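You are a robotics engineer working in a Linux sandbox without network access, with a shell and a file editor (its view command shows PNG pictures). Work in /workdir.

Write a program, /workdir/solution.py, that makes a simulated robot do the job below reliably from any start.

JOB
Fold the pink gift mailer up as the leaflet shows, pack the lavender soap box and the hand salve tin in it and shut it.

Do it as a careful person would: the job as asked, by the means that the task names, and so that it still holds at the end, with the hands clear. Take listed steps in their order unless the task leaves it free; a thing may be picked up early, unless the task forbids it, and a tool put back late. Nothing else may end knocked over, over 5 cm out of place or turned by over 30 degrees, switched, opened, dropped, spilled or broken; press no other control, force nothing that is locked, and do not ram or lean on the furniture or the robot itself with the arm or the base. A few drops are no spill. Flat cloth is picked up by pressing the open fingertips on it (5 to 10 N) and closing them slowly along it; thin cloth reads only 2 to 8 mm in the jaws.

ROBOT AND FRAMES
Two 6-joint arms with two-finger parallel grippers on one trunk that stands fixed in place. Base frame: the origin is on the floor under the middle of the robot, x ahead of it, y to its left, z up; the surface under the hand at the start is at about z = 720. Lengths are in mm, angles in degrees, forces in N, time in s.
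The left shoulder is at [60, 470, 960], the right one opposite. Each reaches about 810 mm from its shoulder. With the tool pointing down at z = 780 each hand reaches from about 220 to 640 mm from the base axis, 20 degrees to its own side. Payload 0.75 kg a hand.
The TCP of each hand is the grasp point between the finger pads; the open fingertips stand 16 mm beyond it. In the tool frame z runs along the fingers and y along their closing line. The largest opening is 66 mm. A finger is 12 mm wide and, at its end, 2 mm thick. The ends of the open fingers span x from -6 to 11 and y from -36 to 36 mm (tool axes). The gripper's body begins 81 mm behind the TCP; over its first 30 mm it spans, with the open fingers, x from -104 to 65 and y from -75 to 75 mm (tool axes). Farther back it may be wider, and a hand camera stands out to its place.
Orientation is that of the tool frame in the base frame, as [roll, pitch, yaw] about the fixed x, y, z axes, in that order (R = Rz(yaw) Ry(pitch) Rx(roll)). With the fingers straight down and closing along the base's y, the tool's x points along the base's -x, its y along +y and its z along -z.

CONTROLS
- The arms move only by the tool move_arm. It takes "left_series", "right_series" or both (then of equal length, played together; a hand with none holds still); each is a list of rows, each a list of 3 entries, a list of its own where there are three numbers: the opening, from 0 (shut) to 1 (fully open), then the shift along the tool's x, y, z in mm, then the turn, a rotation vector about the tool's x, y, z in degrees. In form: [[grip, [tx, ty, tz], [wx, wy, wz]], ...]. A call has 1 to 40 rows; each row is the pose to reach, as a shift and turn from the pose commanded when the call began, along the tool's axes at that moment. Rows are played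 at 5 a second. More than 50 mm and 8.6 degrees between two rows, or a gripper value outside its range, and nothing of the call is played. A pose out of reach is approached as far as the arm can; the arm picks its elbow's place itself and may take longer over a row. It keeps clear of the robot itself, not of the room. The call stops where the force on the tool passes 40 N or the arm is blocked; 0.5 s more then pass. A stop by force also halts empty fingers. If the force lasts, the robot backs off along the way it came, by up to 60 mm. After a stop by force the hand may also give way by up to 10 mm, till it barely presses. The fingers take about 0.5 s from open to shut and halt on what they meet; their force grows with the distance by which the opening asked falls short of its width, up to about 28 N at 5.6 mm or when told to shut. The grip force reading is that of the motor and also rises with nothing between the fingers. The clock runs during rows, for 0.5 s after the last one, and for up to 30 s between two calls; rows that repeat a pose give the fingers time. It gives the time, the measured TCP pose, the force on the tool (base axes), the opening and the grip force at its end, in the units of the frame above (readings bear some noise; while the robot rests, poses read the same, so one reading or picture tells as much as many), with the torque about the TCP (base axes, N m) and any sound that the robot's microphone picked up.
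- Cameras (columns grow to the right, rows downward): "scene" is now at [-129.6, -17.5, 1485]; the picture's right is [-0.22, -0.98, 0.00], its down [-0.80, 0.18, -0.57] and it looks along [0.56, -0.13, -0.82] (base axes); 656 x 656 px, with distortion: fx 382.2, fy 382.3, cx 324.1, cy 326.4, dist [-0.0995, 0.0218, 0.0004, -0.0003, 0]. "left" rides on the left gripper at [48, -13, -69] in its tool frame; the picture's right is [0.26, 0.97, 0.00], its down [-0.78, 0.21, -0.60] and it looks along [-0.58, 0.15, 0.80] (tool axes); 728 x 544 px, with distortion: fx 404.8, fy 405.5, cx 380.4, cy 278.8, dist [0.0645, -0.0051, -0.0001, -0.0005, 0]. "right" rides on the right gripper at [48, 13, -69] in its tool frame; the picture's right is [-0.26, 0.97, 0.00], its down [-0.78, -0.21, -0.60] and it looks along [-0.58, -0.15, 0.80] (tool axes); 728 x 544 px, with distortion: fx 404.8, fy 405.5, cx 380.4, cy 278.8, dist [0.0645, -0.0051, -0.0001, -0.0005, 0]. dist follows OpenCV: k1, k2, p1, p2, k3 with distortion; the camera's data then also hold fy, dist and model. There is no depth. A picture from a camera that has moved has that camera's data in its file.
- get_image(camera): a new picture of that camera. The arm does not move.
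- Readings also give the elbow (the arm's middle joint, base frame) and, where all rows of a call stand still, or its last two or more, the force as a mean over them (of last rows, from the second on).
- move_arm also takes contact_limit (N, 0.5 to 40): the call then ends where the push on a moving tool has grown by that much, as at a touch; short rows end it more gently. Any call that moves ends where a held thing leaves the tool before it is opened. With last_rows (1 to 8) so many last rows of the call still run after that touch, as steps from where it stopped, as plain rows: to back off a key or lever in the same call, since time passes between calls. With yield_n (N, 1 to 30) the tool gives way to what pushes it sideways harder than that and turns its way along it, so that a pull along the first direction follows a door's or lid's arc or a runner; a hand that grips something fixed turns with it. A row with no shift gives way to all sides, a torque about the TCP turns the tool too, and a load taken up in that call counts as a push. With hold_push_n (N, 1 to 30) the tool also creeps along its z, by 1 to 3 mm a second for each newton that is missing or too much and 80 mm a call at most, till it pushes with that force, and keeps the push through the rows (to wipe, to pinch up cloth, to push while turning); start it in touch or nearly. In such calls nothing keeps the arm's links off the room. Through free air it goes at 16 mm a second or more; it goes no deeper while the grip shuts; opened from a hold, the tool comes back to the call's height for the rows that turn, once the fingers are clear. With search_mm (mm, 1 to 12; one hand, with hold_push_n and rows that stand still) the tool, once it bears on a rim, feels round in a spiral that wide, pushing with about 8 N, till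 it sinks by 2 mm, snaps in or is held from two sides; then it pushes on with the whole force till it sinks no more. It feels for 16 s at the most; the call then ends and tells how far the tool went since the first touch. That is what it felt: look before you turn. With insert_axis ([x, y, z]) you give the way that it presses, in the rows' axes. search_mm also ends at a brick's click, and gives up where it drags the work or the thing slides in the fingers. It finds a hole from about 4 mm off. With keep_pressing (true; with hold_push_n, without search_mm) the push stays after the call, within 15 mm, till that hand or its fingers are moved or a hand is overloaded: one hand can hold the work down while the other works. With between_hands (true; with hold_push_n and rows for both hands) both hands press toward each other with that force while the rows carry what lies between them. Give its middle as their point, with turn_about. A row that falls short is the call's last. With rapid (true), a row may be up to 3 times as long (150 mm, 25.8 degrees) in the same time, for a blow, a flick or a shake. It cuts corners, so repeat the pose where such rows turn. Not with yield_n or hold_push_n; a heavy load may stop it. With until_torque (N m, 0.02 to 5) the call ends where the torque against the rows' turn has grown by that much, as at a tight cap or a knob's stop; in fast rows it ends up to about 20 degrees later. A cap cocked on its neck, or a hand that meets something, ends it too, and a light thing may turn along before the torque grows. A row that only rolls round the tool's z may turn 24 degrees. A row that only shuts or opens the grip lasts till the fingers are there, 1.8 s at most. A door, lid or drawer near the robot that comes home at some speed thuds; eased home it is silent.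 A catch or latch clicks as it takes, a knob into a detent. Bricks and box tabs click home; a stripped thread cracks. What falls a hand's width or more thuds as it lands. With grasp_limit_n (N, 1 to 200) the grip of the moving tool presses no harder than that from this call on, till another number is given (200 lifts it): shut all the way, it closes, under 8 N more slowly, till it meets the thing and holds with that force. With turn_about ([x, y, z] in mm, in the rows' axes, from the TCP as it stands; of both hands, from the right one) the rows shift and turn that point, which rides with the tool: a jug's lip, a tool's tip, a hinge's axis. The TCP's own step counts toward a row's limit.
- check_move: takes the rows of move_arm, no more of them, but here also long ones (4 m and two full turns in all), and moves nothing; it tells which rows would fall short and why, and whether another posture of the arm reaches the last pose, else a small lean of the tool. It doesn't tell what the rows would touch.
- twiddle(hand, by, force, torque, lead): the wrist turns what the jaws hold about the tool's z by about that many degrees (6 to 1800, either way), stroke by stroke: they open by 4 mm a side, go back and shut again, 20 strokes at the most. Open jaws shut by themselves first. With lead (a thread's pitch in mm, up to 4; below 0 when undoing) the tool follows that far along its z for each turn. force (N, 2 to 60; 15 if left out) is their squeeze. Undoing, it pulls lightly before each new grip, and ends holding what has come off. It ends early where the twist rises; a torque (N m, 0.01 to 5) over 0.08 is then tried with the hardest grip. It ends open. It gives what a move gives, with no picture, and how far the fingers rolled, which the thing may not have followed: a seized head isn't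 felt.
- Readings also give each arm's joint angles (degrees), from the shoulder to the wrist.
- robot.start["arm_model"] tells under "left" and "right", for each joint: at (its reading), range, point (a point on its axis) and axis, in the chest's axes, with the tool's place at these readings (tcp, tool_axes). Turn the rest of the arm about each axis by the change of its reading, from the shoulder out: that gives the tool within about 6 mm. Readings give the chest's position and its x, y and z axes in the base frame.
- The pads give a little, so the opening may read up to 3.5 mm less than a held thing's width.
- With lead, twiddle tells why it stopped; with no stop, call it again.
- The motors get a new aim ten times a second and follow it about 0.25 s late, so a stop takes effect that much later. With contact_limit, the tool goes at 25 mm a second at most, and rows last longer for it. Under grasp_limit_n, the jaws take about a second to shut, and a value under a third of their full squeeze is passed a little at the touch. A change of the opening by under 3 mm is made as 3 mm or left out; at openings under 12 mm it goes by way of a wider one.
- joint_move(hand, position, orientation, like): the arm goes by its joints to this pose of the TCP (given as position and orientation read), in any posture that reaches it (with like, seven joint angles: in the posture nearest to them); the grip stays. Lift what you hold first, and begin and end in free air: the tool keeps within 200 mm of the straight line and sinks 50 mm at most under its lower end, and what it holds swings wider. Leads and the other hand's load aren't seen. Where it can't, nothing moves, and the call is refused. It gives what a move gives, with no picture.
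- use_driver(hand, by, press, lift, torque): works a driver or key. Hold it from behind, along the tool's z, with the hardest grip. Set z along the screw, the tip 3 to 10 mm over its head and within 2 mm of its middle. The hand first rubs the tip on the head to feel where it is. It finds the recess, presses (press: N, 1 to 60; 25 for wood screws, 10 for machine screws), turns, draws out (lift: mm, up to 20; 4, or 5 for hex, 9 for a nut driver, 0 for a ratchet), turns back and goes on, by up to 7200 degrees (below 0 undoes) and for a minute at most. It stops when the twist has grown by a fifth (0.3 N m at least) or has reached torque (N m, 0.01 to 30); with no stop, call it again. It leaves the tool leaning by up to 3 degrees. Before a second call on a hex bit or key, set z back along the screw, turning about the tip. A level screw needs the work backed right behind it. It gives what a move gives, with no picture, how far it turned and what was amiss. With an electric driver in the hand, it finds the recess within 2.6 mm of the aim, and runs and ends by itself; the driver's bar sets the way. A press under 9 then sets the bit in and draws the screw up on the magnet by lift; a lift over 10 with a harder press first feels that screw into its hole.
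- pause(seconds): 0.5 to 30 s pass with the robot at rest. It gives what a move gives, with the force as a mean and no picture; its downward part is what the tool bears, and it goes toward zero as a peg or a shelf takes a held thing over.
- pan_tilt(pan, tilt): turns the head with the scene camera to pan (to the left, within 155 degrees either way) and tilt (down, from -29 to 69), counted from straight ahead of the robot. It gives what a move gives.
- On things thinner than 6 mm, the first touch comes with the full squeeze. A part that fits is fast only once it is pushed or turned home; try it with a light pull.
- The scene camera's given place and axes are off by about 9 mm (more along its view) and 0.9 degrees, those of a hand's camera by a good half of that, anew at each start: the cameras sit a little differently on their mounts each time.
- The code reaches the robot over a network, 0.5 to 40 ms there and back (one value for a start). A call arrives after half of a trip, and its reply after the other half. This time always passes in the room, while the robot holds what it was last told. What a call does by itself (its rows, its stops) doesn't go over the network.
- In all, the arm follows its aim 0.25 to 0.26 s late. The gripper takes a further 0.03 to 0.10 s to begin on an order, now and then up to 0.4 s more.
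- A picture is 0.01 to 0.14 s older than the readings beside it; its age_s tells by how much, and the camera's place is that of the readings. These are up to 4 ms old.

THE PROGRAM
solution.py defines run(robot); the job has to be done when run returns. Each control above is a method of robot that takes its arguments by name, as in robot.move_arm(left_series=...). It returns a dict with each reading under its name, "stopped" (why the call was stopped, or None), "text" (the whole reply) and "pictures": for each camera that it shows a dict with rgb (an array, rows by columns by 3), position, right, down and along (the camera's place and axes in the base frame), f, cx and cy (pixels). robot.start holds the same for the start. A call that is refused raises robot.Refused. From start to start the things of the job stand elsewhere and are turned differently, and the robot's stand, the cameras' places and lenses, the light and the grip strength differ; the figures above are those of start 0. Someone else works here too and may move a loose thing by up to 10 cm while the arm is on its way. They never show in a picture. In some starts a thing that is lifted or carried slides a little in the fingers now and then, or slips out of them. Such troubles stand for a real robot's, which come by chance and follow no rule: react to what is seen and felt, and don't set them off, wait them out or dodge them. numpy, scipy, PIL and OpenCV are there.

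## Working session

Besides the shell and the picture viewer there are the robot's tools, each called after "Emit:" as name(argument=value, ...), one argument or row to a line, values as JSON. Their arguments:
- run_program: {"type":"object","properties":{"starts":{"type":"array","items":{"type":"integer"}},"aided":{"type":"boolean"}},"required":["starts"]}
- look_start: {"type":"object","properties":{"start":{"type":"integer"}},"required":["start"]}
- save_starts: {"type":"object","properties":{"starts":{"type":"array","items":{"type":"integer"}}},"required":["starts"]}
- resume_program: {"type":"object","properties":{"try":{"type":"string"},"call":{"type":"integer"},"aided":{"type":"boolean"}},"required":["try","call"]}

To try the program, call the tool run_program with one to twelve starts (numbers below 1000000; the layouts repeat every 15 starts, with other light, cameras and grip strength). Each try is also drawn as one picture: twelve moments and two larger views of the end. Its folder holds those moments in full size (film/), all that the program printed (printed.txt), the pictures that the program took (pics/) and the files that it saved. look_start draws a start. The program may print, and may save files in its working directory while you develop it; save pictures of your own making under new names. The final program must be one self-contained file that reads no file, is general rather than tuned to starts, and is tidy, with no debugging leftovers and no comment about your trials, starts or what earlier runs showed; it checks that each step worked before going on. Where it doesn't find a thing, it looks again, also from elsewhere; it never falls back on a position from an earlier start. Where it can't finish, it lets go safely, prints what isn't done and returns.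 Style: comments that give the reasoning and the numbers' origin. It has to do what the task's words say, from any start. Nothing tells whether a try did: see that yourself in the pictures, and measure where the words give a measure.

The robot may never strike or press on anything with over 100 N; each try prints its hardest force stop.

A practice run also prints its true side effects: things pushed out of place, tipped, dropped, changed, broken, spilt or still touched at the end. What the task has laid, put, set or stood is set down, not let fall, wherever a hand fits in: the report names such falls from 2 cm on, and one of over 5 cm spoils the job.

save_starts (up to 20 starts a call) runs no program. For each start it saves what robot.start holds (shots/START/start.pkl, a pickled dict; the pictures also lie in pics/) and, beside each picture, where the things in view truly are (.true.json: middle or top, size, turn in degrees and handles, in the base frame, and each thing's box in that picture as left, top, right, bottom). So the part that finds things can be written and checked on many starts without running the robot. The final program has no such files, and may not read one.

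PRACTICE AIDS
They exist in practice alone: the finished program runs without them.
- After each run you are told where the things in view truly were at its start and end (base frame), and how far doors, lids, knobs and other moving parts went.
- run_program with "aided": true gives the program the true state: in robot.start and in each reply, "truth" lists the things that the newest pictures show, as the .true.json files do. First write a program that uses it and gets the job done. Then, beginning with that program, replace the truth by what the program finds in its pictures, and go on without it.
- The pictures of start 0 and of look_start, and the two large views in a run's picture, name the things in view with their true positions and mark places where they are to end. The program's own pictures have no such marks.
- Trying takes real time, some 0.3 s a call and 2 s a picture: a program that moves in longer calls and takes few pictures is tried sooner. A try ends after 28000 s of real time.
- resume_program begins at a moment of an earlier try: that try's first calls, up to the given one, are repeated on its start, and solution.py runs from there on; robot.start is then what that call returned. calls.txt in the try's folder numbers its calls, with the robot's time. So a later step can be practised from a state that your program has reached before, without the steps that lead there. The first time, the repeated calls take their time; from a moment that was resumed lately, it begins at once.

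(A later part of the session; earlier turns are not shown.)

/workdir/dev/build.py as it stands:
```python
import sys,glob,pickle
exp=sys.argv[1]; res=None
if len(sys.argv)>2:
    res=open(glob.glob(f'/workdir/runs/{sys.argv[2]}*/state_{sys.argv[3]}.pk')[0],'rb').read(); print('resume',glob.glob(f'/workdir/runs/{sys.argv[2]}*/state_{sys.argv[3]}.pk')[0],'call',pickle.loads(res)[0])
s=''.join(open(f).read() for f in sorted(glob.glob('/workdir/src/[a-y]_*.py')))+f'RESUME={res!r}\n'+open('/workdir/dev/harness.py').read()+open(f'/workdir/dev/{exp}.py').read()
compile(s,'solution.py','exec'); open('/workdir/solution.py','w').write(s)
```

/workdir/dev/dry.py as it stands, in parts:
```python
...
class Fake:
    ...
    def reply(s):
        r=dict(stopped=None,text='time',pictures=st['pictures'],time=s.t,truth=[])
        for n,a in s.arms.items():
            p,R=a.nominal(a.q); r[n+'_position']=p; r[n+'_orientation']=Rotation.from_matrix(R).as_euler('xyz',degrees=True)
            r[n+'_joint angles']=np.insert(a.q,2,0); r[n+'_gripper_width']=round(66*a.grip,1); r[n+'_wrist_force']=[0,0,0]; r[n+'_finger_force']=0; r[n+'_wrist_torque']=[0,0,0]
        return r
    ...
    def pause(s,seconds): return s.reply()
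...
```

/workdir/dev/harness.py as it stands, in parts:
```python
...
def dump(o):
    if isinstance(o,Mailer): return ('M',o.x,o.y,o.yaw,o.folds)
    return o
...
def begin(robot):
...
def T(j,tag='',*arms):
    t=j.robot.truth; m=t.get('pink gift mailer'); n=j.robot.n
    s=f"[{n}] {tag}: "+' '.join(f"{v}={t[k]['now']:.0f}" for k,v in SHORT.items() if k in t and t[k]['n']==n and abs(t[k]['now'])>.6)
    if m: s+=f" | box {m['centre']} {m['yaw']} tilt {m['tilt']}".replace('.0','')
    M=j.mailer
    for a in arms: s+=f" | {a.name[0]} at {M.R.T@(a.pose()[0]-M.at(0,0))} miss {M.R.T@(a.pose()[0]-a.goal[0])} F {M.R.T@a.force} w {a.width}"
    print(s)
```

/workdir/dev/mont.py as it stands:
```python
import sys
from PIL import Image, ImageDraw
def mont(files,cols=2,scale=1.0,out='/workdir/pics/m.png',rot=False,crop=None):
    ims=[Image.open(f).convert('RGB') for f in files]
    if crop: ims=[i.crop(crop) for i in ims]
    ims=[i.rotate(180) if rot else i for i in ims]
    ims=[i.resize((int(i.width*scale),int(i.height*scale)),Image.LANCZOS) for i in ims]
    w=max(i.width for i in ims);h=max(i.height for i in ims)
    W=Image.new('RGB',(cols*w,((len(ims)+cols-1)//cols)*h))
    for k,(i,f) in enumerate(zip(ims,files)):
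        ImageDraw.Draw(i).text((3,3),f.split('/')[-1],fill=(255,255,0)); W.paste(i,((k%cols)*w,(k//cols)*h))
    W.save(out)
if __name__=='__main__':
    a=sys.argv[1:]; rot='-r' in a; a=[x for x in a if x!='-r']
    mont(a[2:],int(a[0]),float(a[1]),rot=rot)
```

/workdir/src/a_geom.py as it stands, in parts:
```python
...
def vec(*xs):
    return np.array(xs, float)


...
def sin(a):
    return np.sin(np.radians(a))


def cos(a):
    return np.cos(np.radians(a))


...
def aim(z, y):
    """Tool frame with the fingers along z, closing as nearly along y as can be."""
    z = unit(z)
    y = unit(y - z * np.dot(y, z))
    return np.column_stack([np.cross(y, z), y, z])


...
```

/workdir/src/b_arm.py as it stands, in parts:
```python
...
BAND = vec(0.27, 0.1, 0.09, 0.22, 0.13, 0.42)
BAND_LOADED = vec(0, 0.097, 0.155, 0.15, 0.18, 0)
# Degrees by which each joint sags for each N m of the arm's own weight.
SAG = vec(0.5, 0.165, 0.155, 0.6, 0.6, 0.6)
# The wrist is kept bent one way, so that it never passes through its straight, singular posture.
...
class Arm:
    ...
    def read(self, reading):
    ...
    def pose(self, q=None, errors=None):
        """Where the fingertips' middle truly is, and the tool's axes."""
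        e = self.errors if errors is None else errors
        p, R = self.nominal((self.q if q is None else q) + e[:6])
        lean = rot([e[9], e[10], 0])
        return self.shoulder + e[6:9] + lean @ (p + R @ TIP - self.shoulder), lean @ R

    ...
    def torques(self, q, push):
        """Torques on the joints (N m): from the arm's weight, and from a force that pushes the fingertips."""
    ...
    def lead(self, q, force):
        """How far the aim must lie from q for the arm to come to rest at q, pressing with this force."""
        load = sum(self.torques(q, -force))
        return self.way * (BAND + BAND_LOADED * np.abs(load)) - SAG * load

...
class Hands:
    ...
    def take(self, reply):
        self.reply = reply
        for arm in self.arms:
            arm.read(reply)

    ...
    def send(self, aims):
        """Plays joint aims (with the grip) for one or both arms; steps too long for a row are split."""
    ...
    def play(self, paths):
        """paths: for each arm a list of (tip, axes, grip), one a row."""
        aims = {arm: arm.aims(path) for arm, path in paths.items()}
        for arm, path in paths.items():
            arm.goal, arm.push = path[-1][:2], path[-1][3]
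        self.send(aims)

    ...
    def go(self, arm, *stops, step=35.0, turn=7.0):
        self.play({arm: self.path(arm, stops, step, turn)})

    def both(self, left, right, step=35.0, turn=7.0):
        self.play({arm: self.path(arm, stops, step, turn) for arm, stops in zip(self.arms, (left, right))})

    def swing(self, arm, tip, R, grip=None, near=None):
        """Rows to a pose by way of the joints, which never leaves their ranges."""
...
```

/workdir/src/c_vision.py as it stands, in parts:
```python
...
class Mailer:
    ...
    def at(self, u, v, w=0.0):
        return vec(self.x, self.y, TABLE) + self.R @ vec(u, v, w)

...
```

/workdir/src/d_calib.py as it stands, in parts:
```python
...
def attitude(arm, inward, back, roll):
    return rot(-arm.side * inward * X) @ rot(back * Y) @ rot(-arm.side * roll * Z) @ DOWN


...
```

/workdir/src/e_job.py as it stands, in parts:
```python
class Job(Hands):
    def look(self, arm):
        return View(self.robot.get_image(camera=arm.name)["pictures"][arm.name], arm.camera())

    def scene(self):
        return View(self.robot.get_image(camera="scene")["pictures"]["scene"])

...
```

Emit:
resume_program(
  try="runs/012_start12",
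  call=31,
  aided=true,
)

```text
start 12: the program ran to its end; ended at 63 s after 14 calls; force stops 0; side effects: gift mailer is still touched; picture: runs/015_start12/film.png
truly, at the start (base frame, mm): pink gift mailer middle [321.0, -16.0, 721.0], turned -89.0 degrees; lavender soap box middle [329.0, -363.0, 733.0], turned -86.0 degrees; pink gift mailer inside top [325.0, -16.0, 723.0], turned -89.0 degrees; hand salve tin middle [422.0, -363.0, 732.0], turned -90.0 degrees; pink gift mailer front wall middle [231.0, -18.0, 721.0], turned to 0.0 degrees (shut 90.0, open 0.0); pink gift mailer right front ear middle [233.0, -134.0, 721.0], turned to -0.0 degrees (shut 90.0, open 0.0); pink gift mailer right outer wall middle [322.0, -141.0, 721.0], turned to -0.0 degrees (shut 90.0, open 0.0); pink gift mailer back wall middle [411.0, -15.0, 721.0], turned to -0.0 degrees (shut 90.0, open 0.0); pink gift mailer left front ear middle [230.0, 99.0, 721.0], turned to -0.0 degrees (shut 90.0, open 0.0); pink gift mailer right wall top middle [323.0, -176.0, 721.0], turned to 0.0 degrees (shut 90.0, open 0.0); pink gift mailer left outer wall middle [319.0, 109.0, 721.0], turned to -0.0 degrees (shut 90.0, open 0.0); pink gift mailer right back ear middle [411.0, -131.0, 721.0], turned to 0.0 degrees (shut 90.0, open 0.0); outer shower door middle [168.0, -645.0, 944.0], slid to 0.0 (shut 0.0, open 580.0); bamboo gift tray middle [374.0, -363.0, 725.0], turned -90.0 degrees; pink gift mailer right inner wall middle [323.0, -210.0, 721.0], turned to 0.0 degrees (shut 90.0, open 0.0); pink gift mailer left wall top middle [319.0, 144.0, 721.0], turned to 0.0 degrees (shut 90.0, open 0.0)
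truly, at the end (base frame, mm): pink gift mailer middle [321.0, -16.0, 721.0], turned -89.0 degrees; lavender soap box middle [329.0, -363.0, 733.0], turned -86.0 degrees; pink gift mailer inside top [325.0, -16.0, 723.0], turned -89.0 degrees; pink gift mailer right inner wall middle [323.0, -210.0, 722.0], turned to 0.0 degrees (shut 90.0, open 0.0); pink gift mailer right wall top middle [323.0, -176.0, 722.0], turned to 0.0 degrees (shut 90.0, open 0.0); pink gift mailer back wall middle [411.0, -15.0, 722.0], turned to 0.0 degrees (shut 90.0, open 0.0); pink gift mailer front wall middle [230.0, -17.0, 722.0], turned to 0.0 degrees (shut 90.0, open 0.0); pink gift mailer left outer wall middle [319.0, 109.0, 722.0], turned to 0.0 degrees (shut 90.0, open 0.0); pink gift mailer right outer wall middle [322.0, -141.0, 722.0], turned to 0.2 degrees (shut 90.0, open 0.0); pink gift mailer left back ear middle [408.0, 101.0, 722.0], turned to 0.0 degrees (shut 90.0, open 0.0); pink gift mailer left front ear middle [230.0, 99.0, 722.0], turned to 0.0 degrees (shut 90.0, open 0.0); pink gift mailer left wall top middle [318.0, 144.0, 722.0], turned to -0.0 degrees (shut 90.0, open 0.0); bamboo gift tray middle [374.0, -363.0, 725.0], turned -90.0 degrees; pink gift mailer right front ear middle [233.0, -133.0, 722.0], turned to 0.0 degrees (shut 90.0, open 0.0); pink gift mailer right back ear middle [411.0, -131.0, 722.0], turned to 0.0 degrees (shut 90.0, open 0.0); pink gift mailer left inner wall middle [318.0, 178.0, 722.0], turned to -0.0 degrees (shut 90.0, open 0.0)
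truly, parts that move: pink gift mailer front wall turns from 90 (shut) to 0 (open) degrees: 0 at the start, 0 to 0 on the way, 0 at the end; pink gift mailer right front ear turns from 90 (shut) to 0 (open) degrees: -0 at the start, -0 to -0 on the way, 0 at the end; pink gift mailer right outer wall turns from 90 (shut) to 0 (open) degrees: -0 at the start, -0 to 0.5 on the way, 0.2 at the end; pink gift mailer back wall turns from 90 (shut) to 0 (open) degrees: -0 at the start, -0 to -0 on the way, 0 at the end; pink gift mailer left front ear turns from 90 (shut) to 0 (open) degrees: -0 at the start, -0 to -0 on the way, 0 at the end; pink gift mailer right wall top turns from 90 (shut) to 0 (open) degrees: 0 at the start, 0 to 0 on the way, 0 at the end; pink gift mailer left outer wall turns from 90 (shut) to 0 (open) degrees: -0 at the start, -0 to -0 on the way, 0 at the end; pink gift mailer right back ear turns from 90 (shut) to 0 (open) degrees: 0 at the start, 0 to 0 on the way, 0 at the end
[33] above:  | box [321, -16, 721] -89 tilt 0 | l at [-19.3  -0.5   6.6] miss [ 0.7 -0.5  0.6] F [-2.6 -2.4  1.3] w 0.0 | r at [203.3   0.3  28.6] miss [1.3 0.3 0.5] F [ 1.3 -1.5  2.1] w 66.0
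[34] hold:  | box [321, -16, 721] -89 tilt 0 | l at [-17.7   0.1   3.7] miss [2.3 0.1 0.4] F [1.6 1.4 5. ] w 0.0
[35] down:  | box [321, -16, 721] -89 tilt 0 | r at [202.7  -0.6  20.1] miss [ 0.8 -0.6 -0. ] F [ 6.2 -4.3  9.8] w 66.0
     tip [229.8  -0.6  -0. ]
[36] in:  | box [321, -16, 721] -89 tilt 0 | r at [202.3   0.7  20. ] miss [ 5.3  0.7 -0. ] F [13.  -7.4 14.5] w 66.0
     tip [229.3   0.7  -0. ]
[37] 2:  | box [321, -16, 721] -89 tilt 0 | r at [197.1  -2.   22. ] miss [ 0.1 -2.  -0.2] F [ 4.8  1.  -3.6] w 66.0
     tip [224.2  -2.    1.9]
[38] 5:  | box [321, -16, 721] -89 tilt 0 | r at [192.1  -3.4  27.8] miss [-4.7 -3.4  2.4] F [-1.   0.5 -2.4] w 66.0
     tip [219.1  -3.4   7.7]
[39] 10:  | box [321, -16, 721] -89 tilt 0 | r at [191.   -5.3  32. ] miss [-5.1 -5.3  1.4] F [-0.4  0.8 -3. ] w 66.0
     tip [218.   -5.3  12. ]
[40] 20:  | box [321, -16, 721] -89 tilt 0 | r at [189.1  -4.5  41.5] miss [-4.3 -4.5  0.5] F [-0.2  1.3 -1.7] w 66.0
     tip [216.1  -4.5  21.4]
[41] 30:  | box [321, -16, 721] -89 tilt 0 | r at [185.7  -4.1  50.4] miss [-3.2 -4.1 -0.2] F [ 0.7 -0.9 -1.8] w 66.0
     tip [212.7  -4.1  30.3]
[43] off:  | box [321, -16, 721] -89 tilt 0 | r at [212.7  -1.4  50.9] miss [-0.3 -1.4  0.8] F [-0.9  1.8 -1.4] w 66.0
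```

```bash
cd /workdir && cat > dev/e7.py <<'E'
def run(robot):
    j=begin(robot); m=j.mailer; L,R=j.arms; U,V=m.R[:,0],m.R[:,1]
    out=[]
    for p,A in ((m.at(250,60,0),attitude(R,0,0,90)),(m.at(170,190,0),attitude(R,30,10,20))):
        j.play({R:j.swing(R,p+40*Z,A,0.0)}); j.go(R,(p+6*Z,)); j.go(R,(p+.5*Z,),(None,None,None,-14*Z),step=3)
        q0=R.q; a0=R.aimed
        for k in (0,1,2,3,4):
            for s in (1,-1):
                d=np.zeros(6); d[k]=s*(1.0,.5,.5,1,1)[k]
                j.send({R:[(a0+d,0.0)]*3}); out.append((R.aimed,R.q,R.force,np.array(j.reply['right_wrist_torque']),R.torques(R.q,R.force)))
                print(k,s,(R.aimed-R.q+SAG*out[-1][4][0]).round(2)*10,'F',R.force,'tau',out[-1][4][1]*10,R.pose()[0]-p)
        j.go(R,(None,None,None,0),(p+60*Z,))
    pickle.dump(out,open('log.pk','wb'))
E
python3 dev/build.py e7 012 cal; python3 dev/dry.py -q | tail -1
```

```text
resume /workdir/runs/012_start12/state_cal.pk call 31
dry ok, time 35
```

Emit:
resume_program(
  try="runs/012_start12",
  call=31,
)

```text
start 12: the program ran to its end; ended at 78 s after 28 calls; force stops 0; side effects: none; picture: runs/016_start12/film.png
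truly, at the start (base frame, mm): pink gift mailer middle [321.0, -16.0, 721.0], turned -89.0 degrees; lavender soap box middle [329.0, -363.0, 733.0], turned -86.0 degrees; pink gift mailer inside top [325.0, -16.0, 723.0], turned -89.0 degrees; hand salve tin middle [422.0, -363.0, 732.0], turned -90.0 degrees; pink gift mailer front wall middle [231.0, -18.0, 721.0], turned to 0.0 degrees (shut 90.0, open 0.0); pink gift mailer right front ear middle [233.0, -134.0, 721.0], turned to -0.0 degrees (shut 90.0, open 0.0); pink gift mailer right outer wall middle [322.0, -141.0, 721.0], turned to -0.0 degrees (shut 90.0, open 0.0); pink gift mailer back wall middle [411.0, -15.0, 721.0], turned to -0.0 degrees (shut 90.0, open 0.0); pink gift mailer left front ear middle [230.0, 99.0, 721.0], turned to -0.0 degrees (shut 90.0, open 0.0); pink gift mailer right wall top middle [323.0, -176.0, 721.0], turned to 0.0 degrees (shut 90.0, open 0.0); pink gift mailer left outer wall middle [319.0, 109.0, 721.0], turned to -0.0 degrees (shut 90.0, open 0.0); pink gift mailer right back ear middle [411.0, -131.0, 721.0], turned to 0.0 degrees (shut 90.0, open 0.0); outer shower door middle [168.0, -645.0, 944.0], slid to 0.0 (shut 0.0, open 580.0); bamboo gift tray middle [374.0, -363.0, 725.0], turned -90.0 degrees; pink gift mailer right inner wall middle [323.0, -210.0, 721.0], turned to 0.0 degrees (shut 90.0, open 0.0); pink gift mailer left wall top middle [319.0, 144.0, 721.0], turned to 0.0 degrees (shut 90.0, open 0.0)
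truly, at the end (base frame, mm): pink gift mailer middle [321.0, -16.0, 721.0], turned -89.0 degrees; lavender soap box middle [329.0, -363.0, 733.0], turned -86.0 degrees; pink gift mailer inside top [325.0, -16.0, 723.0], turned -89.0 degrees; hand salve tin middle [422.0, -363.0, 732.0], turned -90.0 degrees; pink gift mailer right lid wing middle [502.0, -119.0, 721.0], turned to 0.0 degrees (shut 90.0, open 0.0); pink gift mailer right back ear middle [411.0, -131.0, 721.0], turned to 0.0 degrees (shut 90.0, open 0.0); pink gift mailer lid middle [500.0, -14.0, 721.0], turned to -0.0 degrees (shut 90.0, open 0.0); pink gift mailer tuck flap middle [585.0, -13.0, 721.0], turned to -0.0 degrees (shut 90.0, open 0.0); pink gift mailer right inner wall middle [323.0, -210.0, 721.0], turned to 0.0 degrees (shut 90.0, open 0.0); pink gift mailer right wall top middle [323.0, -176.0, 721.0], turned to 0.0 degrees (shut 90.0, open 0.0); pink gift mailer right outer wall middle [322.0, -141.0, 721.0], turned to -0.0 degrees (shut 90.0, open 0.0); pink gift mailer back wall middle [411.0, -15.0, 721.0], turned to -0.0 degrees (shut 90.0, open 0.0); bamboo gift tray middle [374.0, -363.0, 725.0], turned -90.0 degrees; pink gift mailer left inner wall middle [318.0, 178.0, 721.0], turned to 0.0 degrees (shut 90.0, open 0.0); pink gift mailer left wall top middle [319.0, 144.0, 721.0], turned to 0.0 degrees (shut 90.0, open 0.0); leaflet middle [804.0, -110.0, 853.0], turned -97.0 degrees
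truly, parts that move: pink gift mailer front wall turns from 90 (shut) to 0 (open) degrees: 0 at the start, 0 to 0 on the way, 0 at the end; pink gift mailer right front ear turns from 90 (shut) to 0 (open) degrees: -0 at the start, -0 to -0 on the way, -0 at the end; pink gift mailer right outer wall turns from 90 (shut) to 0 (open) degrees: -0 at the start, -0 to -0 on the way, -0 at the end; pink gift mailer back wall turns from 90 (shut) to 0 (open) degrees: -0 at the start, -0 to -0 on the way, -0 at the end; pink gift mailer left front ear turns from 90 (shut) to 0 (open) degrees: -0 at the start, -0 to -0 on the way, -0 at the end; pink gift mailer right wall top turns from 90 (shut) to 0 (open) degrees: 0 at the start, 0 to 0 on the way, 0 at the end; pink gift mailer left outer wall turns from 90 (shut) to 0 (open) degrees: -0 at the start, -0 to -0 on the way, -0 at the end; pink gift mailer right back ear turns from 90 (shut) to 0 (open) degrees: 0 at the start, 0 to 0 on the way, 0 at the end
0 1 [13.6  9.2  3.4  0.3 -3.5  1.5] F [ 2.8 -3.7 10.7] tau [-17.7 -41.8 -19.7  -6.4   0.1  -0.1] [ 0.6 -1.4 -0.2]
0 -1 [-5.5  9.6  2.5 -2.5 -1.9  2.6] F [-1.1 -0.9 11.3] tau [ -0.7 -39.9 -12.6  -0.5   3.7   0. ] [ 0.6 -1.4 -0.1]
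1 1 [ 4.7 14.6  2.6 -2.5 -1.9  2.8] F [-2.8 -3.  17.7] tau [ -4.1 -58.2 -11.7  -1.7   9.6   0.1] [ 0.7 -1.5 -0.1]
1 -1 [ 3.6  4.2  3.4  0.4 -3.4  2.5] F [-0.6 -0.5  5.7] tau [ -0.4 -20.   -6.1  -0.3   2.    0. ] [ 0.6 -1.4 -0.2]
2 1 [ 3.9 10.3  6.  -0.5  0.6  3.4] F [ 1.4  0.1 11.2] tau [ -2.5 -45.9 -24.7  -1.3  -2.1  -0. ] [ 0.6 -1.4 -0.1]
2 -1 [ 3.4 10.3 -3.8  0.9 -0.2  0.9] F [-2.5 -2.7  5.8] tau [ -3.7 -13.6   6.6  -1.2   8.    0.1] [ 0.5 -1.4 -0. ]
3 1 [ 5.5 10.1  1.5  4.7 -0.3  1.9] F [ 0.6 -1.5  9.6] tau [ -6.1 -36.  -14.9  -2.3   1.2  -0. ] [ 0.6 -1.4 -0.1]
3 -1 [ 0.8 10.1  1.3 -0.5  0.4  1.3] F [-2.4 -0.7 10.4] tau [  2.6 -34.1  -6.6   0.6   5.6   0.1] [ 0.8 -1.4 -0.1]
4 1 [2.4 9.3 3.1 0.8 5.3 0.9] F [ 1.9 -0.9  4. ] tau [ -6.8 -18.  -11.8  -2.5  -2.   -0. ] [-0.4 -1.1 -0.2]
4 -1 [ 2.5 10.5  0.2  0.9 -9.4 -0.1] F [-3.2 -3.1 14.6] tau [ -3.6 -45.3  -4.6  -1.4  10.2   0.1] [-0.2 -1.1 -0.2]
0 1 [ 7.6 15.3  1.  -6.4 -2.4  0.9] F [-3.1 -2.6  9.6] tau [ -2.9 -41.   -9.4   4.1  10.9   0.1] [0.4 0.2 0.6]
0 -1 [-12.2  14.5   2.4  -6.9  -4.2   0.5] F [-1.4  2.   6.6] tau [ 13.  -33.  -13.7   9.2   5.4   0.1] [0.3 0.3 0.7]
1 1 [-2.1 19.5  2.3 -6.9 -4.1  0.7] F [-4.7 -1.4 12.9] tau [  7.1 -55.6 -13.4   9.   15.5   0.2] [0.3 0.2 0.6]
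1 -1 [-2.1  9.5  2.3 -6.9 -4.1  0.7] F [2.2 1.6 7.6] tau [  0.9 -46.1 -27.6   9.6  -1.8   0.1] [0.3 0.2 0.6]
2 1 [-2.1 14.9  6.2 -7.5 -2.7  1.8] F [ 2.1  0.8 10.3] tau [ -2.4 -59.3 -32.8  10.7  -0.3   0.1] [0.4 0.2 0.5]
2 -1 [-2.5 14.3 -1.9 -5.5 -4.5  0.2] F [-5.6 -1.6  9.2] tau [  8.8 -34.1  -1.3   5.3  15.9   0.1] [0.3 0.3 0.6]
3 1 [-1.1 13.9  2.1 -0.4 -4.4  0.5] F [-2.3 -2.   7.4] tau [ -2.4 -31.8  -7.5   3.2   8.3   0.1] [0.4 0.3 0.6]
3 -1 [ -2.9  14.5   3.  -14.5  -4.   -0.6] F [ 0.8  1.4 11.5] tau [  4.  -63.1 -32.1  12.7   2.8   0.2] [0.3 0.3 0.5]
4 1 [-2.9 14.9  2.7 -4.2  5.4  0.1] F [0.3 0.9 5.8] tau [  3.2 -31.8 -16.1   6.7   1.6   0.1] [0.1 0.2 0.8]
4 -1 [ -2.7  14.4   3.   -4.3 -14.6   0.3] F [-5.7 -3.8 13.5] tau [ -0.8 -54.5  -8.5   5.5  18.2   0.1] [0.2 0.1 0.5]
```

```bash
cd /workdir && python3 - <<'E'
s=open('src/b_arm.py').read()
s=s.replace('''        load = sum(self.torques(q, -force))
        return self.way * (BAND + BAND_LOADED * np.abs(load)) - SAG * load''','''        weight, push = self.torques(q, -force)
        return self.way * (BAND + BAND_LOADED * np.abs(weight + push)) - SAG * weight - GIVE * push''')
s=s.replace("SAG = vec(0.5, 0.165, 0.155, 0.6, 0.6, 0.6)","SAG = vec(0, 0.165, 0.155, 0.6, 0.6, 0)\n# Degrees by which each joint gives for each N m that a push on the fingers puts on it.\nGIVE = vec(1.2, 0.24, 0.26, 1.5, 1.3, 1.5)")
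open('src/b_arm.py','w').write(s)
E
cat > dev/e6.py <<'E'
def run(robot):
    j=begin(robot); m=j.mailer; L,R=j.arms; U,V=m.R[:,0],m.R[:,1]
    lean=15
    A=aim(-U*sin(lean)-Z*cos(lean), Z)
    if A[:,0]@V<0: A=aim(A[:,2],-Z)
    low=A[:,1]*(-1 if A[2,1]>0 else 1)*33+vec(0,0,-2*sin(lean))  # lower finger's inner corner, at the height of its lowest
    def tip():
        p,B=R.pose(); print('     tip',m.R.T@(p+B@A.T@low-m.at(0,0)))
    j.play({R:j.swing(R,m.at(234,0,60)-low,A)}); j.both([(m.at(-20,0,30),attitude(L,25,0,0),0.0),(m.at(-20,0,6),)],[(m.at(229,0,8)-low,)]); T(j,'above',L,R)
    j.go(L,(m.at(-20,0,3.3),),(None,None,None,-14*Z),step=3); T(j,'hold',L)
    j.go(R,(m.at(228,0,0.5)-low,),step=3); T(j,'down',R); tip()
    j.go(R,(m.at(224,0,0)-low,None,None,-4*U),step=3); T(j,'in',R); tip()
    j.go(R,(m.at(224,0,0)-low,None,None,-5*U),step=3); T(j,'in',R); tip()
    for a in (2,5,10,20,30):
        rad=U*cos(a)+Z*sin(a)
        j.go(R,(m.at(163.1,0,0)+61*rad-low,None,None,-5*rad),step=3); T(j,f'{a}',R); tip()
    j.look(R)
    j.go(R,(m.at(240,0,30)-low,None,None,0),step=10); T(j,'off',R)
    j.look(R); j.scene()
    pickle.dump([a.log for a in j.arms],open('log.pk','wb'))
E
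python3 dev/build.py e6 012 cal; python3 dev/dry.py -q | grep -v tip
```

```text
resume /workdir/runs/012_start12/state_cal.pk call 31
dry ok, time 19
```

Emit:
resume_program(
  try="runs/012_start12",
  call=31,
  aided=true,
)

```text
start 12: the program ran to its end; ended at 62 s after 15 calls; force stops 0; side effects: gift mailer is still touched; picture: runs/017_start12/film.png
truly, at the start (base frame, mm): pink gift mailer middle [321.0, -16.0, 721.0], turned -89.0 degrees; lavender soap box middle [329.0, -363.0, 733.0], turned -86.0 degrees; pink gift mailer inside top [325.0, -16.0, 723.0], turned -89.0 degrees; hand salve tin middle [422.0, -363.0, 732.0], turned -90.0 degrees; pink gift mailer front wall middle [231.0, -18.0, 721.0], turned to 0.0 degrees (shut 90.0, open 0.0); pink gift mailer right front ear middle [233.0, -134.0, 721.0], turned to -0.0 degrees (shut 90.0, open 0.0); pink gift mailer right outer wall middle [322.0, -141.0, 721.0], turned to -0.0 degrees (shut 90.0, open 0.0); pink gift mailer back wall middle [411.0, -15.0, 721.0], turned to -0.0 degrees (shut 90.0, open 0.0); pink gift mailer left front ear middle [230.0, 99.0, 721.0], turned to -0.0 degrees (shut 90.0, open 0.0); pink gift mailer right wall top middle [323.0, -176.0, 721.0], turned to 0.0 degrees (shut 90.0, open 0.0); pink gift mailer left outer wall middle [319.0, 109.0, 721.0], turned to -0.0 degrees (shut 90.0, open 0.0); pink gift mailer right back ear middle [411.0, -131.0, 721.0], turned to 0.0 degrees (shut 90.0, open 0.0); outer shower door middle [168.0, -645.0, 944.0], slid to 0.0 (shut 0.0, open 580.0); bamboo gift tray middle [374.0, -363.0, 725.0], turned -90.0 degrees; pink gift mailer right inner wall middle [323.0, -210.0, 721.0],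 turned to 0.0 degrees (shut 90.0, open 0.0); pink gift mailer left wall top middle [319.0, 144.0, 721.0], turned to 0.0 degrees (shut 90.0, open 0.0)
truly, at the end (base frame, mm): pink gift mailer middle [321.0, -15.0, 721.0], turned -89.0 degrees; lavender soap box middle [329.0, -363.0, 733.0], turned -86.0 degrees; pink gift mailer inside top [325.0, -15.0, 723.0], turned -89.0 degrees; hand salve tin middle [422.0, -363.0, 732.0], turned -90.0 degrees; pink gift mailer right inner wall middle [323.0, -209.0, 722.0], turned to 0.0 degrees (shut 90.0, open 0.0); pink gift mailer right wall top middle [323.0, -175.0, 722.0], turned to -0.1 degrees (shut 90.0, open 0.0); pink gift mailer back wall middle [411.0, -14.0, 721.0], turned to -0.0 degrees (shut 90.0, open 0.0); pink gift mailer front wall middle [230.0, -17.0, 722.0], turned to 0.0 degrees (shut 90.0, open 0.0); pink gift mailer left outer wall middle [319.0, 110.0, 722.0], turned to 0.0 degrees (shut 90.0, open 0.0); pink gift mailer right outer wall middle [322.0, -140.0, 722.0], turned to 0.1 degrees (shut 90.0, open 0.0); pink gift mailer left back ear middle [408.0, 102.0, 722.0], turned to 0.0 degrees (shut 90.0, open 0.0); pink gift mailer left front ear middle [230.0, 100.0, 722.0], turned to 0.0 degrees (shut 90.0, open 0.0); pink gift mailer left wall top middle [318.0, 145.0, 722.0], turned to -0.0 degrees (shut 90.0, open 0.0); pink gift mailer right front ear middle [233.0, -133.0, 722.0], turned to 0.0 degrees (shut 90.0, open 0.0); pink gift mailer right back ear middle [411.0, -130.0, 722.0], turned to 0.0 degrees (shut 90.0, open 0.0); bamboo gift tray middle [374.0, -363.0, 725.0], turned -90.0 degrees
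truly, parts that move: pink gift mailer front wall turns from 90 (shut) to 0 (open) degrees: 0 at the start, 0 to 0 on the way, 0 at the end; pink gift mailer right front ear turns from 90 (shut) to 0 (open) degrees: -0 at the start, -0 to -0 on the way, 0 at the end; pink gift mailer right outer wall turns from 90 (shut) to 0 (open) degrees: -0 at the start, -0 to 3.1 on the way, 0.1 at the end; pink gift mailer back wall turns from 90 (shut) to 0 (open) degrees: -0 at the start, -0 to -0 on the way, -0 at the end; pink gift mailer left front ear turns from 90 (shut) to 0 (open) degrees: -0 at the start, -0 to -0 on the way, 0 at the end; pink gift mailer right wall top turns from 90 (shut) to 0 (open) degrees: 0 at the start, -0.1 to 10.3 on the way, -0.1 at the end; pink gift mailer left outer wall turns from 90 (shut) to 0 (open) degrees: -0 at the start, -0 to -0 on the way, 0 at the end; pink gift mailer right back ear turns from 90 (shut) to 0 (open) degrees: 0 at the start, 0 to 0 on the way, 0 at the end
[33] above:  | box [321, -16, 721] -89 tilt 0 | l at [-19.5  -0.5   6.5] miss [ 0.5 -0.5  0.5] F [-2.6 -2.4  1.3] w 0.0 | r at [198.5  -0.2  16.7] miss [ 1.4 -0.2 -0.4] F [ 1.5 -1.7  1.8] w 66.0
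[34] hold:  | box [321, -16, 721] -89 tilt 0 | l at [-18.6   0.8   3.6] miss [1.4 0.8 0.3] F [ 1.6  2.8 11.2] w 0.0
[35] down:  | box [321, -16, 721] -89 tilt 0 | r at [196.6  -0.6   9. ] miss [ 0.5 -0.6 -0.6] F [ 1.8 -2.2  2.1] w 66.0
     tip [228.5  -0.6  -0. ]
[36] in:  | box [321, -16, 721] -89 tilt 0 | r at [191.8  -0.6   9.1] miss [-0.3 -0.6  0. ] F [ 8.6 -3.4  3.6] w 66.0
     tip [223.7  -0.6   0.2]
[37] in:  | box [321, -16, 721] -89 tilt 0 | r at [191.4  -0.5   9. ] miss [-0.7 -0.5 -0.1] F [10.5 -2.3  5.2] w 66.0
     tip [223.3  -0.4   0. ]
[38] 2: rO=1 | box [321, -16, 721] -89 tilt 0 | r at [191.2  -0.7  11.4] miss [-1.  -0.7  0.2] F [ 5.8  0.  -3.1] w 66.0
     tip [223.1  -0.7   2.5]
[39] 5: rO=2 | box [321, -15, 721] -89 tilt 0 | r at [191.   -0.4  14.3] miss [-1.  -0.4 -0.1] F [ 6.7 -0.3 -2.9] w 66.0
     tip [222.9  -0.4   5.4]
[40] 10: rO=2 rT=3 rI=2 | box [321, -15, 721] -89 tilt 0 | r at [190.6  -0.7  19.3] miss [-0.7 -0.7 -0.3] F [ 6.9  0.3 -2.6] w 66.0
     tip [222.5  -0.7  10.4]
[41] 20: rO=3 rT=6 rI=6 | box [321, -15, 721] -89 tilt 0 | r at [189.1  -0.5  28.4] miss [ 0.6 -0.5 -1.5] F [ 7.4  1.  -2.1] w 66.0
     tip [221.   -0.5  19.4]
[42] 30: rO=3 rT=10 rI=10 | box [321, -15, 721] -89 tilt 0 | r at [186.   -0.7  38.1] miss [ 2.  -0.7 -1.4] F [ 6.3  0.9 -1.1] w 66.0
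     tip [217.9  -0.7  29.1]
[44] off:  | box [321, -15, 721] -89 tilt 0 | r at [207.4  -0.6  39.7] miss [-0.7 -0.6  0.6] F [-2.7  2.6 -1.2] w 66.0
```

```bash
cd /workdir && cat > dev/e8.py <<'E'
def run(robot):
    j=begin(robot); m=j.mailer; L,R=j.arms; U,V=m.R[:,0],m.R[:,1]
    lean=15
    A=aim(-U*sin(lean)-Z*cos(lean), Z)
    if A[:,0]@V<0: A=aim(A[:,2],-Z)
    low=A[:,1]*(-1 if A[2,1]>0 else 1)*33+vec(0,0,-2*sin(lean))  # lower finger's inner corner, at the height of its lowest
    def tip():
        p,B=R.pose(); print('     tip',m.R.T@(p+B@A.T@low-m.at(0,0)))
    v=88
    j.play({R:j.swing(R,m.at(150,v,60)-low,A)}); j.both([(m.at(-60,0,30),attitude(L,30,0,0),0.0),(m.at(-60,0,6),)],[(m.at(150,v,8)-low,)])
    j.go(L,(m.at(-60,0,3.3),),(None,None,None,-14*Z),step=3); T(j,'hold',L)
    j.go(R,(m.at(149,v,0.5)-low,),step=3)
    j.go(R,(m.at(145,v,0)-low,None,None,-4*U),step=3); T(j,'in',R); tip()
    def arc(a,r,f): rad=U*cos(a)+Z*sin(a); return (m.at(89.75,v,0)+r*rad-low,None,None,-f*rad)
    j.go(R,*[arc(a,55,4) for a in (2,5,10,15,20,30)],step=3); T(j,'30',R); tip()
    j.go(R,*[arc(a,55,3) for a in (40,50,60)],step=3); T(j,'60',R); tip()
    j.go(R,arc(60,56,0),arc(60,65,0),step=5); T(j,'off',R); j.look(R)
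    j.take(j.robot.pause(seconds=5)); T(j,'5s')
    j.go(R,arc(30,70,0),arc(5,65,0),arc(6,45,0),step=10); T(j,'under',R)
    for a in (90,110,130,150):
        j.go(R,*[arc(b,45,0) for b in range(20,a+1,10)],step=10); T(j,f'{a}',R); tip(); j.look(R)
        j.go(R,*[arc(b,45,0) for b in range(a,19,-10)],step=10); T(j,f'back',R)
    j.take(j.robot.pause(seconds=20)); T(j,'20s')
    j.look(R); j.scene()
E
python3 dev/build.py e8 012 cal; python3 dev/dry.py -q | grep -v tip
```

```text
resume /workdir/runs/012_start12/state_cal.pk call 31
dry ok, time 43
```

Emit:
resume_program(
  try="runs/012_start12",
  call=31,
  aided=true,
)

```text
start 12: the program ran to its end; ended at 113 s after 26 calls; force stops 0; side effects: gift mailer is still touched; picture: runs/018_start12/film.png
truly, at the start (base frame, mm): pink gift mailer middle [321.0, -16.0, 721.0], turned -89.0 degrees; lavender soap box middle [329.0, -363.0, 733.0], turned -86.0 degrees; pink gift mailer inside top [325.0, -16.0, 723.0], turned -89.0 degrees; hand salve tin middle [422.0, -363.0, 732.0], turned -90.0 degrees; pink gift mailer front wall middle [231.0, -18.0, 721.0], turned to 0.0 degrees (shut 90.0, open 0.0); pink gift mailer right front ear middle [233.0, -134.0, 721.0], turned to -0.0 degrees (shut 90.0, open 0.0); pink gift mailer right outer wall middle [322.0, -141.0, 721.0], turned to -0.0 degrees (shut 90.0, open 0.0); pink gift mailer back wall middle [411.0, -15.0, 721.0], turned to -0.0 degrees (shut 90.0, open 0.0); pink gift mailer left front ear middle [230.0, 99.0, 721.0], turned to -0.0 degrees (shut 90.0, open 0.0); pink gift mailer right wall top middle [323.0, -176.0, 721.0], turned to 0.0 degrees (shut 90.0, open 0.0); pink gift mailer left outer wall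 middle [319.0, 109.0, 721.0], turned to -0.0 degrees (shut 90.0, open 0.0); pink gift mailer right back ear middle [411.0, -131.0, 721.0], turned to 0.0 degrees (shut 90.0, open 0.0); outer shower door middle [168.0, -645.0, 944.0], slid to 0.0 (shut 0.0, open 580.0); bamboo gift tray middle [374.0, -363.0, 725.0], turned -90.0 degrees; pink gift mailer right inner wall middle [323.0, -210.0, 721.0], turned to 0.0 degrees (shut 90.0, open 0.0); pink gift mailer left wall top middle [319.0, 144.0, 721.0], turned to 0.0 degrees (shut 90.0, open 0.0)
truly, at the end (base frame, mm): pink gift mailer middle [322.0, -16.0, 721.0], turned -88.0 degrees; lavender soap box middle [329.0, -363.0, 733.0], turned -86.0 degrees; pink gift mailer inside top [326.0, -16.0, 723.0], turned -88.0 degrees; hand salve tin middle [422.0, -363.0, 732.0], turned -90.0 degrees; pink gift mailer right back ear middle [415.0, -129.0, 724.0], turned to 4.8 degrees (shut 90.0, open 0.0); pink gift mailer left outer wall middle [319.0, 109.0, 722.0], turned to 0.0 degrees (shut 90.0, open 0.0); pink gift mailer right outer wall middle [326.0, -141.0, 721.0], turned to -0.0 degrees (shut 90.0, open 0.0); pink gift mailer left wall top middle [317.0, 144.0, 722.0], turned to -0.0 degrees (shut 90.0, open 0.0); pink gift mailer left back ear middle [408.0, 103.0, 722.0], turned to 0.0 degrees (shut 90.0, open 0.0); pink gift mailer right wall top middle [327.0, -176.0, 721.0], turned to 0.0 degrees (shut 90.0, open 0.0); pink gift mailer left front ear middle [230.0, 97.0, 722.0], turned to 0.0 degrees (shut 90.0, open 0.0); pink gift mailer right lid wing middle [505.0, -116.0, 722.0], turned to 0.0 degrees (shut 90.0, open 0.0); pink gift mailer back wall middle [413.0, -13.0, 721.0], turned to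 -0.0 degrees (shut 90.0, open 0.0); pink gift mailer front wall middle [232.0, -19.0, 722.0], turned to 0.0 degrees (shut 90.0, open 0.0); pink gift mailer right inner wall middle [328.0, -210.0, 721.0], turned to -0.0 degrees (shut 90.0, open 0.0); pink gift mailer left inner wall middle [316.0, 178.0, 722.0], turned to -0.0 degrees (shut 90.0, open 0.0)
truly, parts that move: pink gift mailer front wall turns from 90 (shut) to 0 (open) degrees: 0 at the start, 0 to 0 on the way, 0 at the end; pink gift mailer right front ear turns from 90 (shut) to 0 (open) degrees: -0 at the start, -0 to -0 on the way, -0 at the end; pink gift mailer right outer wall turns from 90 (shut) to 0 (open) degrees: -0 at the start, -0 to -0 on the way, -0 at the end; pink gift mailer back wall turns from 90 (shut) to 0 (open) degrees: -0 at the start, -0 to -0 on the way, -0 at the end; pink gift mailer left front ear turns from 90 (shut) to 0 (open) degrees: -0 at the start, -0 to -0 on the way, 0 at the end; pink gift mailer right wall top turns from 90 (shut) to 0 (open) degrees: 0 at the start, 0 to 0 on the way, 0 at the end; pink gift mailer left outer wall turns from 90 (shut) to 0 (open) degrees: -0 at the start, -0 to -0 on the way, 0 at the end; pink gift mailer right back ear turns from 90 (shut) to 0 (open) degrees: 0 at the start, 0 to 4.8 on the way, 4.8 at the end
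[34] hold:  | box [321, -17, 721] -89 tilt 0 | l at [-59.8  -0.    3.6] miss [ 0.2 -0.   0.3] F [-3.  -0.4 13.8] w 0.0
[36] in:  | box [321, -16, 721] -89 tilt 0 | r at [112.8  87.5   8.9] miss [-0.3 -0.5 -0.2] F [ 9.2 -3.8  3.1] w 66.0
     tip [144.7  87.5  -0.2]
[37] 30: rbe=2 | box [322, -16, 721] -89 tilt 0 | r at [94.6 79.9 37.2] miss [-11.   -8.1   0.6] F [-0.2  0.9 -3.3] w 66.0
     tip [126.3  80.5  27.8]
[38] 60: rbe=2 | box [322, -16, 721] -89 tilt 0 | r at [82.8 83.1 55.3] miss [-2.6 -4.9 -1.4] F [ 1.5 -2.3  0.1] w 66.0
     tip [114.7  83.3  46.3]
[39] off: rbe=2 | box [322, -16, 721] -89 tilt 0 | r at [91.6 87.3 65.4] miss [ 1.2 -0.7  0.1] F [-2.4  2.  -2.1] w 66.0
[41] 5s: rbe=2 | box [322, -16, 721] -89 tilt 0
[42] under: rbe=2 | box [322, -16, 721] -89 tilt 0 | r at [111.6  88.9  11.4] miss [ 8.9  0.9 -2.4] F [ 7.7 -2.7  1.2] w 66.0
[43] 90: rbe=5 | box [322, -16, 721] -88 tilt 0 | r at [58.9 87.7 54. ] miss [ 1.  -0.3 -0.1] F [ 3.4 -2.4  1.5] w 66.0
     tip [90.8 87.6 45.1]
[45] back: rbe=5 | box [322, -16, 721] -88 tilt 0 | r at [100.4  86.3  23.8] miss [ 0.2 -1.7 -0.7] F [-1.7  0.7  1.6] w 66.0
[46] 110: rbe=5 | box [322, -16, 721] -88 tilt 0 | r at [44.  87.1 49.5] miss [ 1.6 -0.9 -1.9] F [ 3.7 -3.1  0.4] w 66.0
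     tip [76.  87.1 40.5]
[48] back: rbe=5 | box [322, -16, 721] -88 tilt 0 | r at [98.7 86.8 22.7] miss [-1.5 -1.2 -1.7] F [-0.6  0.8  0.9] w 66.0
[49] 130: rbe=5 | box [322, -16, 721] -88 tilt 0 | r at [29.1 87.4 42.3] miss [ 0.2 -0.6 -1.3] F [ 3.3 -3.   0.6] w 66.0
     tip [61.  87.4 33.3]
[51] back: rbe=5 | box [322, -16, 721] -88 tilt 0 | r at [99.5 87.2 24.1] miss [-0.7 -0.8 -0.4] F [-1.7  1.7  1.4] w 66.0
[52] 150: rbe=5 | box [322, -16, 721] -88 tilt 0 | r at [18.7 88.9 30.6] miss [-0.2  0.9 -0.9] F [ 4.1 -3.4  1.8] w 66.0
     tip [50.6 88.9 21.6]
[54] back: rbe=5 | box [322, -16, 721] -88 tilt 0 | r at [100.  88.  24.] miss [-0.2  0.  -0.5] F [-0.8  0.4  1.5] w 66.0
[55] 20s: rbe=5 | box [322, -16, 721] -88 tilt 0
```

```bash
cd /workdir && python3 - <<'E'
s=open('dev/e8.py').read()
s=s.replace("""    j.go(R,*[arc(a,55,4) for a in (2,5,10,15,20,30)],step=3); T(j,'30',R); tip()
""","""    for a in (0,1,2,3,5,7,10,15,20,30):
        j.go(R,arc(a,55,6),step=3); T(j,f'{a}',R); tip()
""").replace("arc(a,55,3) for a in (40,50,60)","arc(a,55,5) for a in (40,50,60)").replace("j.take(j.robot.pause(seconds=20)); T(j,'20s')","")
open('dev/e8.py','w').write(s)
E
python3 dev/build.py e8 012 cal; python3 dev/mont.py 2 0.7 runs/018_start12/p040_right.png runs/017_start12/p043_right.png
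```

```text
resume /workdir/runs/012_start12/state_cal.pk call 31
```

Emit:
resume_program(
  try="runs/012_start12",
  call=31,
  aided=true,
)

```text
start 12: the program ran to its end; ended at 98 s after 34 calls; force stops 0; side effects: gift mailer is still touched; picture: runs/019_start12/film.png
truly, at the start (base frame, mm): pink gift mailer middle [321.0, -16.0, 721.0], turned -89.0 degrees; lavender soap box middle [329.0, -363.0, 733.0], turned -86.0 degrees; pink gift mailer inside top [325.0, -16.0, 723.0], turned -89.0 degrees; hand salve tin middle [422.0, -363.0, 732.0], turned -90.0 degrees; pink gift mailer front wall middle [231.0, -18.0, 721.0], turned to 0.0 degrees (shut 90.0, open 0.0); pink gift mailer right front ear middle [233.0, -134.0, 721.0], turned to -0.0 degrees (shut 90.0, open 0.0); pink gift mailer right outer wall middle [322.0, -141.0, 721.0], turned to -0.0 degrees (shut 90.0, open 0.0); pink gift mailer back wall middle [411.0, -15.0, 721.0], turned to -0.0 degrees (shut 90.0, open 0.0); pink gift mailer left front ear middle [230.0, 99.0, 721.0], turned to -0.0 degrees (shut 90.0, open 0.0); pink gift mailer right wall top middle [323.0, -176.0, 721.0], turned to 0.0 degrees (shut 90.0, open 0.0); pink gift mailer left outer wall middle [319.0, 109.0, 721.0], turned to -0.0 degrees (shut 90.0, open 0.0); pink gift mailer right back ear middle [411.0, -131.0, 721.0], turned to 0.0 degrees (shut 90.0, open 0.0); outer shower door middle [168.0, -645.0, 944.0], slid to 0.0 (shut 0.0, open 580.0); bamboo gift tray middle [374.0, -363.0, 725.0], turned -90.0 degrees; pink gift mailer right inner wall middle [323.0, -210.0, 721.0], turned to 0.0 degrees (shut 90.0, open 0.0); pink gift mailer left wall top middle [319.0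, 144.0, 721.0], turned to 0.0 degrees (shut 90.0, open 0.0)
truly, at the end (base frame, mm): pink gift mailer middle [322.0, -16.0, 721.0], turned -89.0 degrees; lavender soap box middle [329.0, -363.0, 733.0], turned -86.0 degrees; pink gift mailer inside top [326.0, -16.0, 723.0], turned -89.0 degrees; hand salve tin middle [422.0, -363.0, 732.0], turned -90.0 degrees; pink gift mailer right back ear middle [413.0, -109.0, 747.0], turned to 77.2 degrees (shut 90.0, open 0.0); pink gift mailer left outer wall middle [318.0, 109.0, 722.0], turned to 0.0 degrees (shut 90.0, open 0.0); pink gift mailer right outer wall middle [325.0, -141.0, 721.0], turned to -0.0 degrees (shut 90.0, open 0.0); pink gift mailer left wall top middle [317.0, 144.0, 722.0], turned to -0.0 degrees (shut 90.0, open 0.0); pink gift mailer left back ear middle [408.0, 103.0, 722.0], turned to 0.0 degrees (shut 90.0, open 0.0); pink gift mailer right lid wing middle [504.0, -116.0, 722.0], turned to 0.0 degrees (shut 90.0, open 0.0); pink gift mailer right wall top middle [326.0, -175.0, 721.0], turned to 0.0 degrees (shut 90.0, open 0.0); pink gift mailer left front ear middle [229.0, 98.0, 722.0], turned to 0.0 degrees (shut 90.0, open 0.0); pink gift mailer back wall middle [412.0, -13.0, 721.0], turned to -0.0 degrees (shut 90.0, open 0.0); pink gift mailer front wall middle [231.0, -18.0, 722.0], turned to 0.0 degrees (shut 90.0, open 0.0); pink gift mailer right inner wall middle [327.0, -210.0, 721.0], turned to -0.0 degrees (shut 90.0, open 0.0); pink gift mailer left inner wall middle [317.0, 178.0, 722.0], turned to -0.0 degrees (shut 90.0, open 0.0)
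truly, parts that move: pink gift mailer front wall turns from 90 (shut) to 0 (open) degrees: 0 at the start, 0 to 0 on the way, 0 at the end; pink gift mailer right front ear turns from 90 (shut) to 0 (open) degrees: -0 at the start, -0 to -0 on the way, -0 at the end; pink gift mailer right outer wall turns from 90 (shut) to 0 (open) degrees: -0 at the start, -0 to -0 on the way, -0 at the end; pink gift mailer back wall turns from 90 (shut) to 0 (open) degrees: -0 at the start, -0 to -0 on the way, -0 at the end; pink gift mailer left front ear turns from 90 (shut) to 0 (open) degrees: -0 at the start, -0 to -0 on the way, 0 at the end; pink gift mailer right wall top turns from 90 (shut) to 0 (open) degrees: 0 at the start, 0 to 0 on the way, 0 at the end; pink gift mailer left outer wall turns from 90 (shut) to 0 (open) degrees: -0 at the start, -0 to -0 on the way, 0 at the end; pink gift mailer right back ear turns from 90 (shut) to 0 (open) degrees: 0 at the start, 0 to 151 on the way, 77.2 at the end
0.8 -2.1] w 66.0
     tip [143.1  88.8   3.1]
[41] 5: rbe=5 | box [321, -16, 721] -89 tilt 0 | r at [111.1  88.9  14.1] miss [-1.6  0.9  0.3] F [ 7.7  1.9 -2. ] w 66.0
     tip [143.  89.   5.]
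[42] 7: rbe=7 | box [321, -16, 721] -89 tilt 0 | r at [110.7  88.8  16.1] miss [-1.8  0.8  0.4] F [ 8.7  1.1 -2.6] w 66.0
     tip [142.5  88.9   7. ]
[43] 10: rbe=10 | box [321, -16, 721] -89 tilt 0 | r at [110.3  88.9  18.4] miss [-1.8  0.9 -0.2] F [ 8.8  1.1 -2.1] w 66.0
     tip [142.1  89.    9.3]
[44] 15: rbe=16 | box [322, -16, 721] -89 tilt 0 | r at [109.   89.2  24.3] miss [-2.   1.2  1. ] F [ 7.8  0.6 -1.4] w 66.0
     tip [140.8  89.3  15. ]
[45] 20: rbe=20 | box [322, -16, 721] -89 tilt 0 | r at [107.8  89.3  28.2] miss [-1.8  1.3  0.3] F [ 7.3  1.2 -0.7] w 66.0
     tip [139.6  89.5  18.9]
[46] 30: rbe=30 | box [322, -16, 721] -89 tilt 0 | r at [103.8  89.2  36.8] miss [-1.7  1.2  0.2] F [ 7.1  0.6 -0.5] w 66.0
     tip [135.7  89.3  27.6]
[47] 60: rbe=56 | box [322, -16, 721] -89 tilt 0 | r at [87.1 88.3 54.8] miss [ 1.7  0.3 -1.9] F [ 4.6 -1.2  2.2] w 66.0
     tip [118.9  88.4  45.7]
[48] off: rbe=24 | box [322, -16, 721] -89 tilt 0 | r at [91.2 87.7 65.2] miss [ 0.8 -0.3 -0.2] F [-2.7  1.9 -1.6] w 66.0
[50] 5s: rbe=24 | box [322, -16, 721] -89 tilt 0
[51] under: rbe=24 | box [322, -16, 721] -89 tilt 0 | r at [103.2  87.6  13.2] miss [ 0.5 -0.4 -0.6] F [ 2.  -3.   1.7] w 66.0
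[52] 90: rbe=85 | box [322, -16, 721] -89 tilt 0 | r at [61.9 89.7 52.9] miss [ 4.   1.7 -1.2] F [ 4.6 -2.7  0.8] w 66.0
     tip [93.8 89.5 43.9]
[54] back: rbe=41 | box [322, -16, 721] -89 tilt 0 | r at [101.1  86.2  22.6] miss [ 0.9 -1.8 -1.8] F [-1.   0.6  0.6] w 66.0
[55] 110: rbe=107 | box [322, -16, 721] -89 tilt 0 | r at [45.2 89.8 50.7] miss [ 2.7  1.8 -0.7] F [ 3.8 -3.6  1. ] w 66.0
     tip [77.1 89.6 41.7]
[57] back: rbe=53 | box [322, -16, 721] -89 tilt 0 | r at [99.7 87.2 23.3] miss [-0.5 -0.8 -1.2] F [-0.8  0.7  1.1] w 66.0
[58] 130: rbe=129 | box [322, -16, 721] -89 tilt 0 | r at [31.1 89.7 43. ] miss [ 2.1  1.7 -0.6] F [ 4.  -3.7  1.6] w 66.0
     tip [62.9 89.6 33.9]
[60] back: rbe=65 | box [322, -16, 721] -89 tilt 0 | r at [100.1  87.4  23.5] miss [-0.1 -0.6 -0.9] F [-0.1  1.4  1.2] w 66.0
[61] 150: rbe=151 | box [322, -16, 721] -89 tilt 0 | r at [20.6 89.  30.9] miss [ 1.7  1.  -0.7] F [ 3.9 -3.6  1.6] w 66.0
     tip [52.6 88.9 22. ]
[63] back: rbe=77 | box [322, -16, 721] -89 tilt 0 | r at [100.6  87.5  22.8] miss [ 0.4 -0.5 -1.7] F [-0.2  0.5  1.1] w 66.0
```

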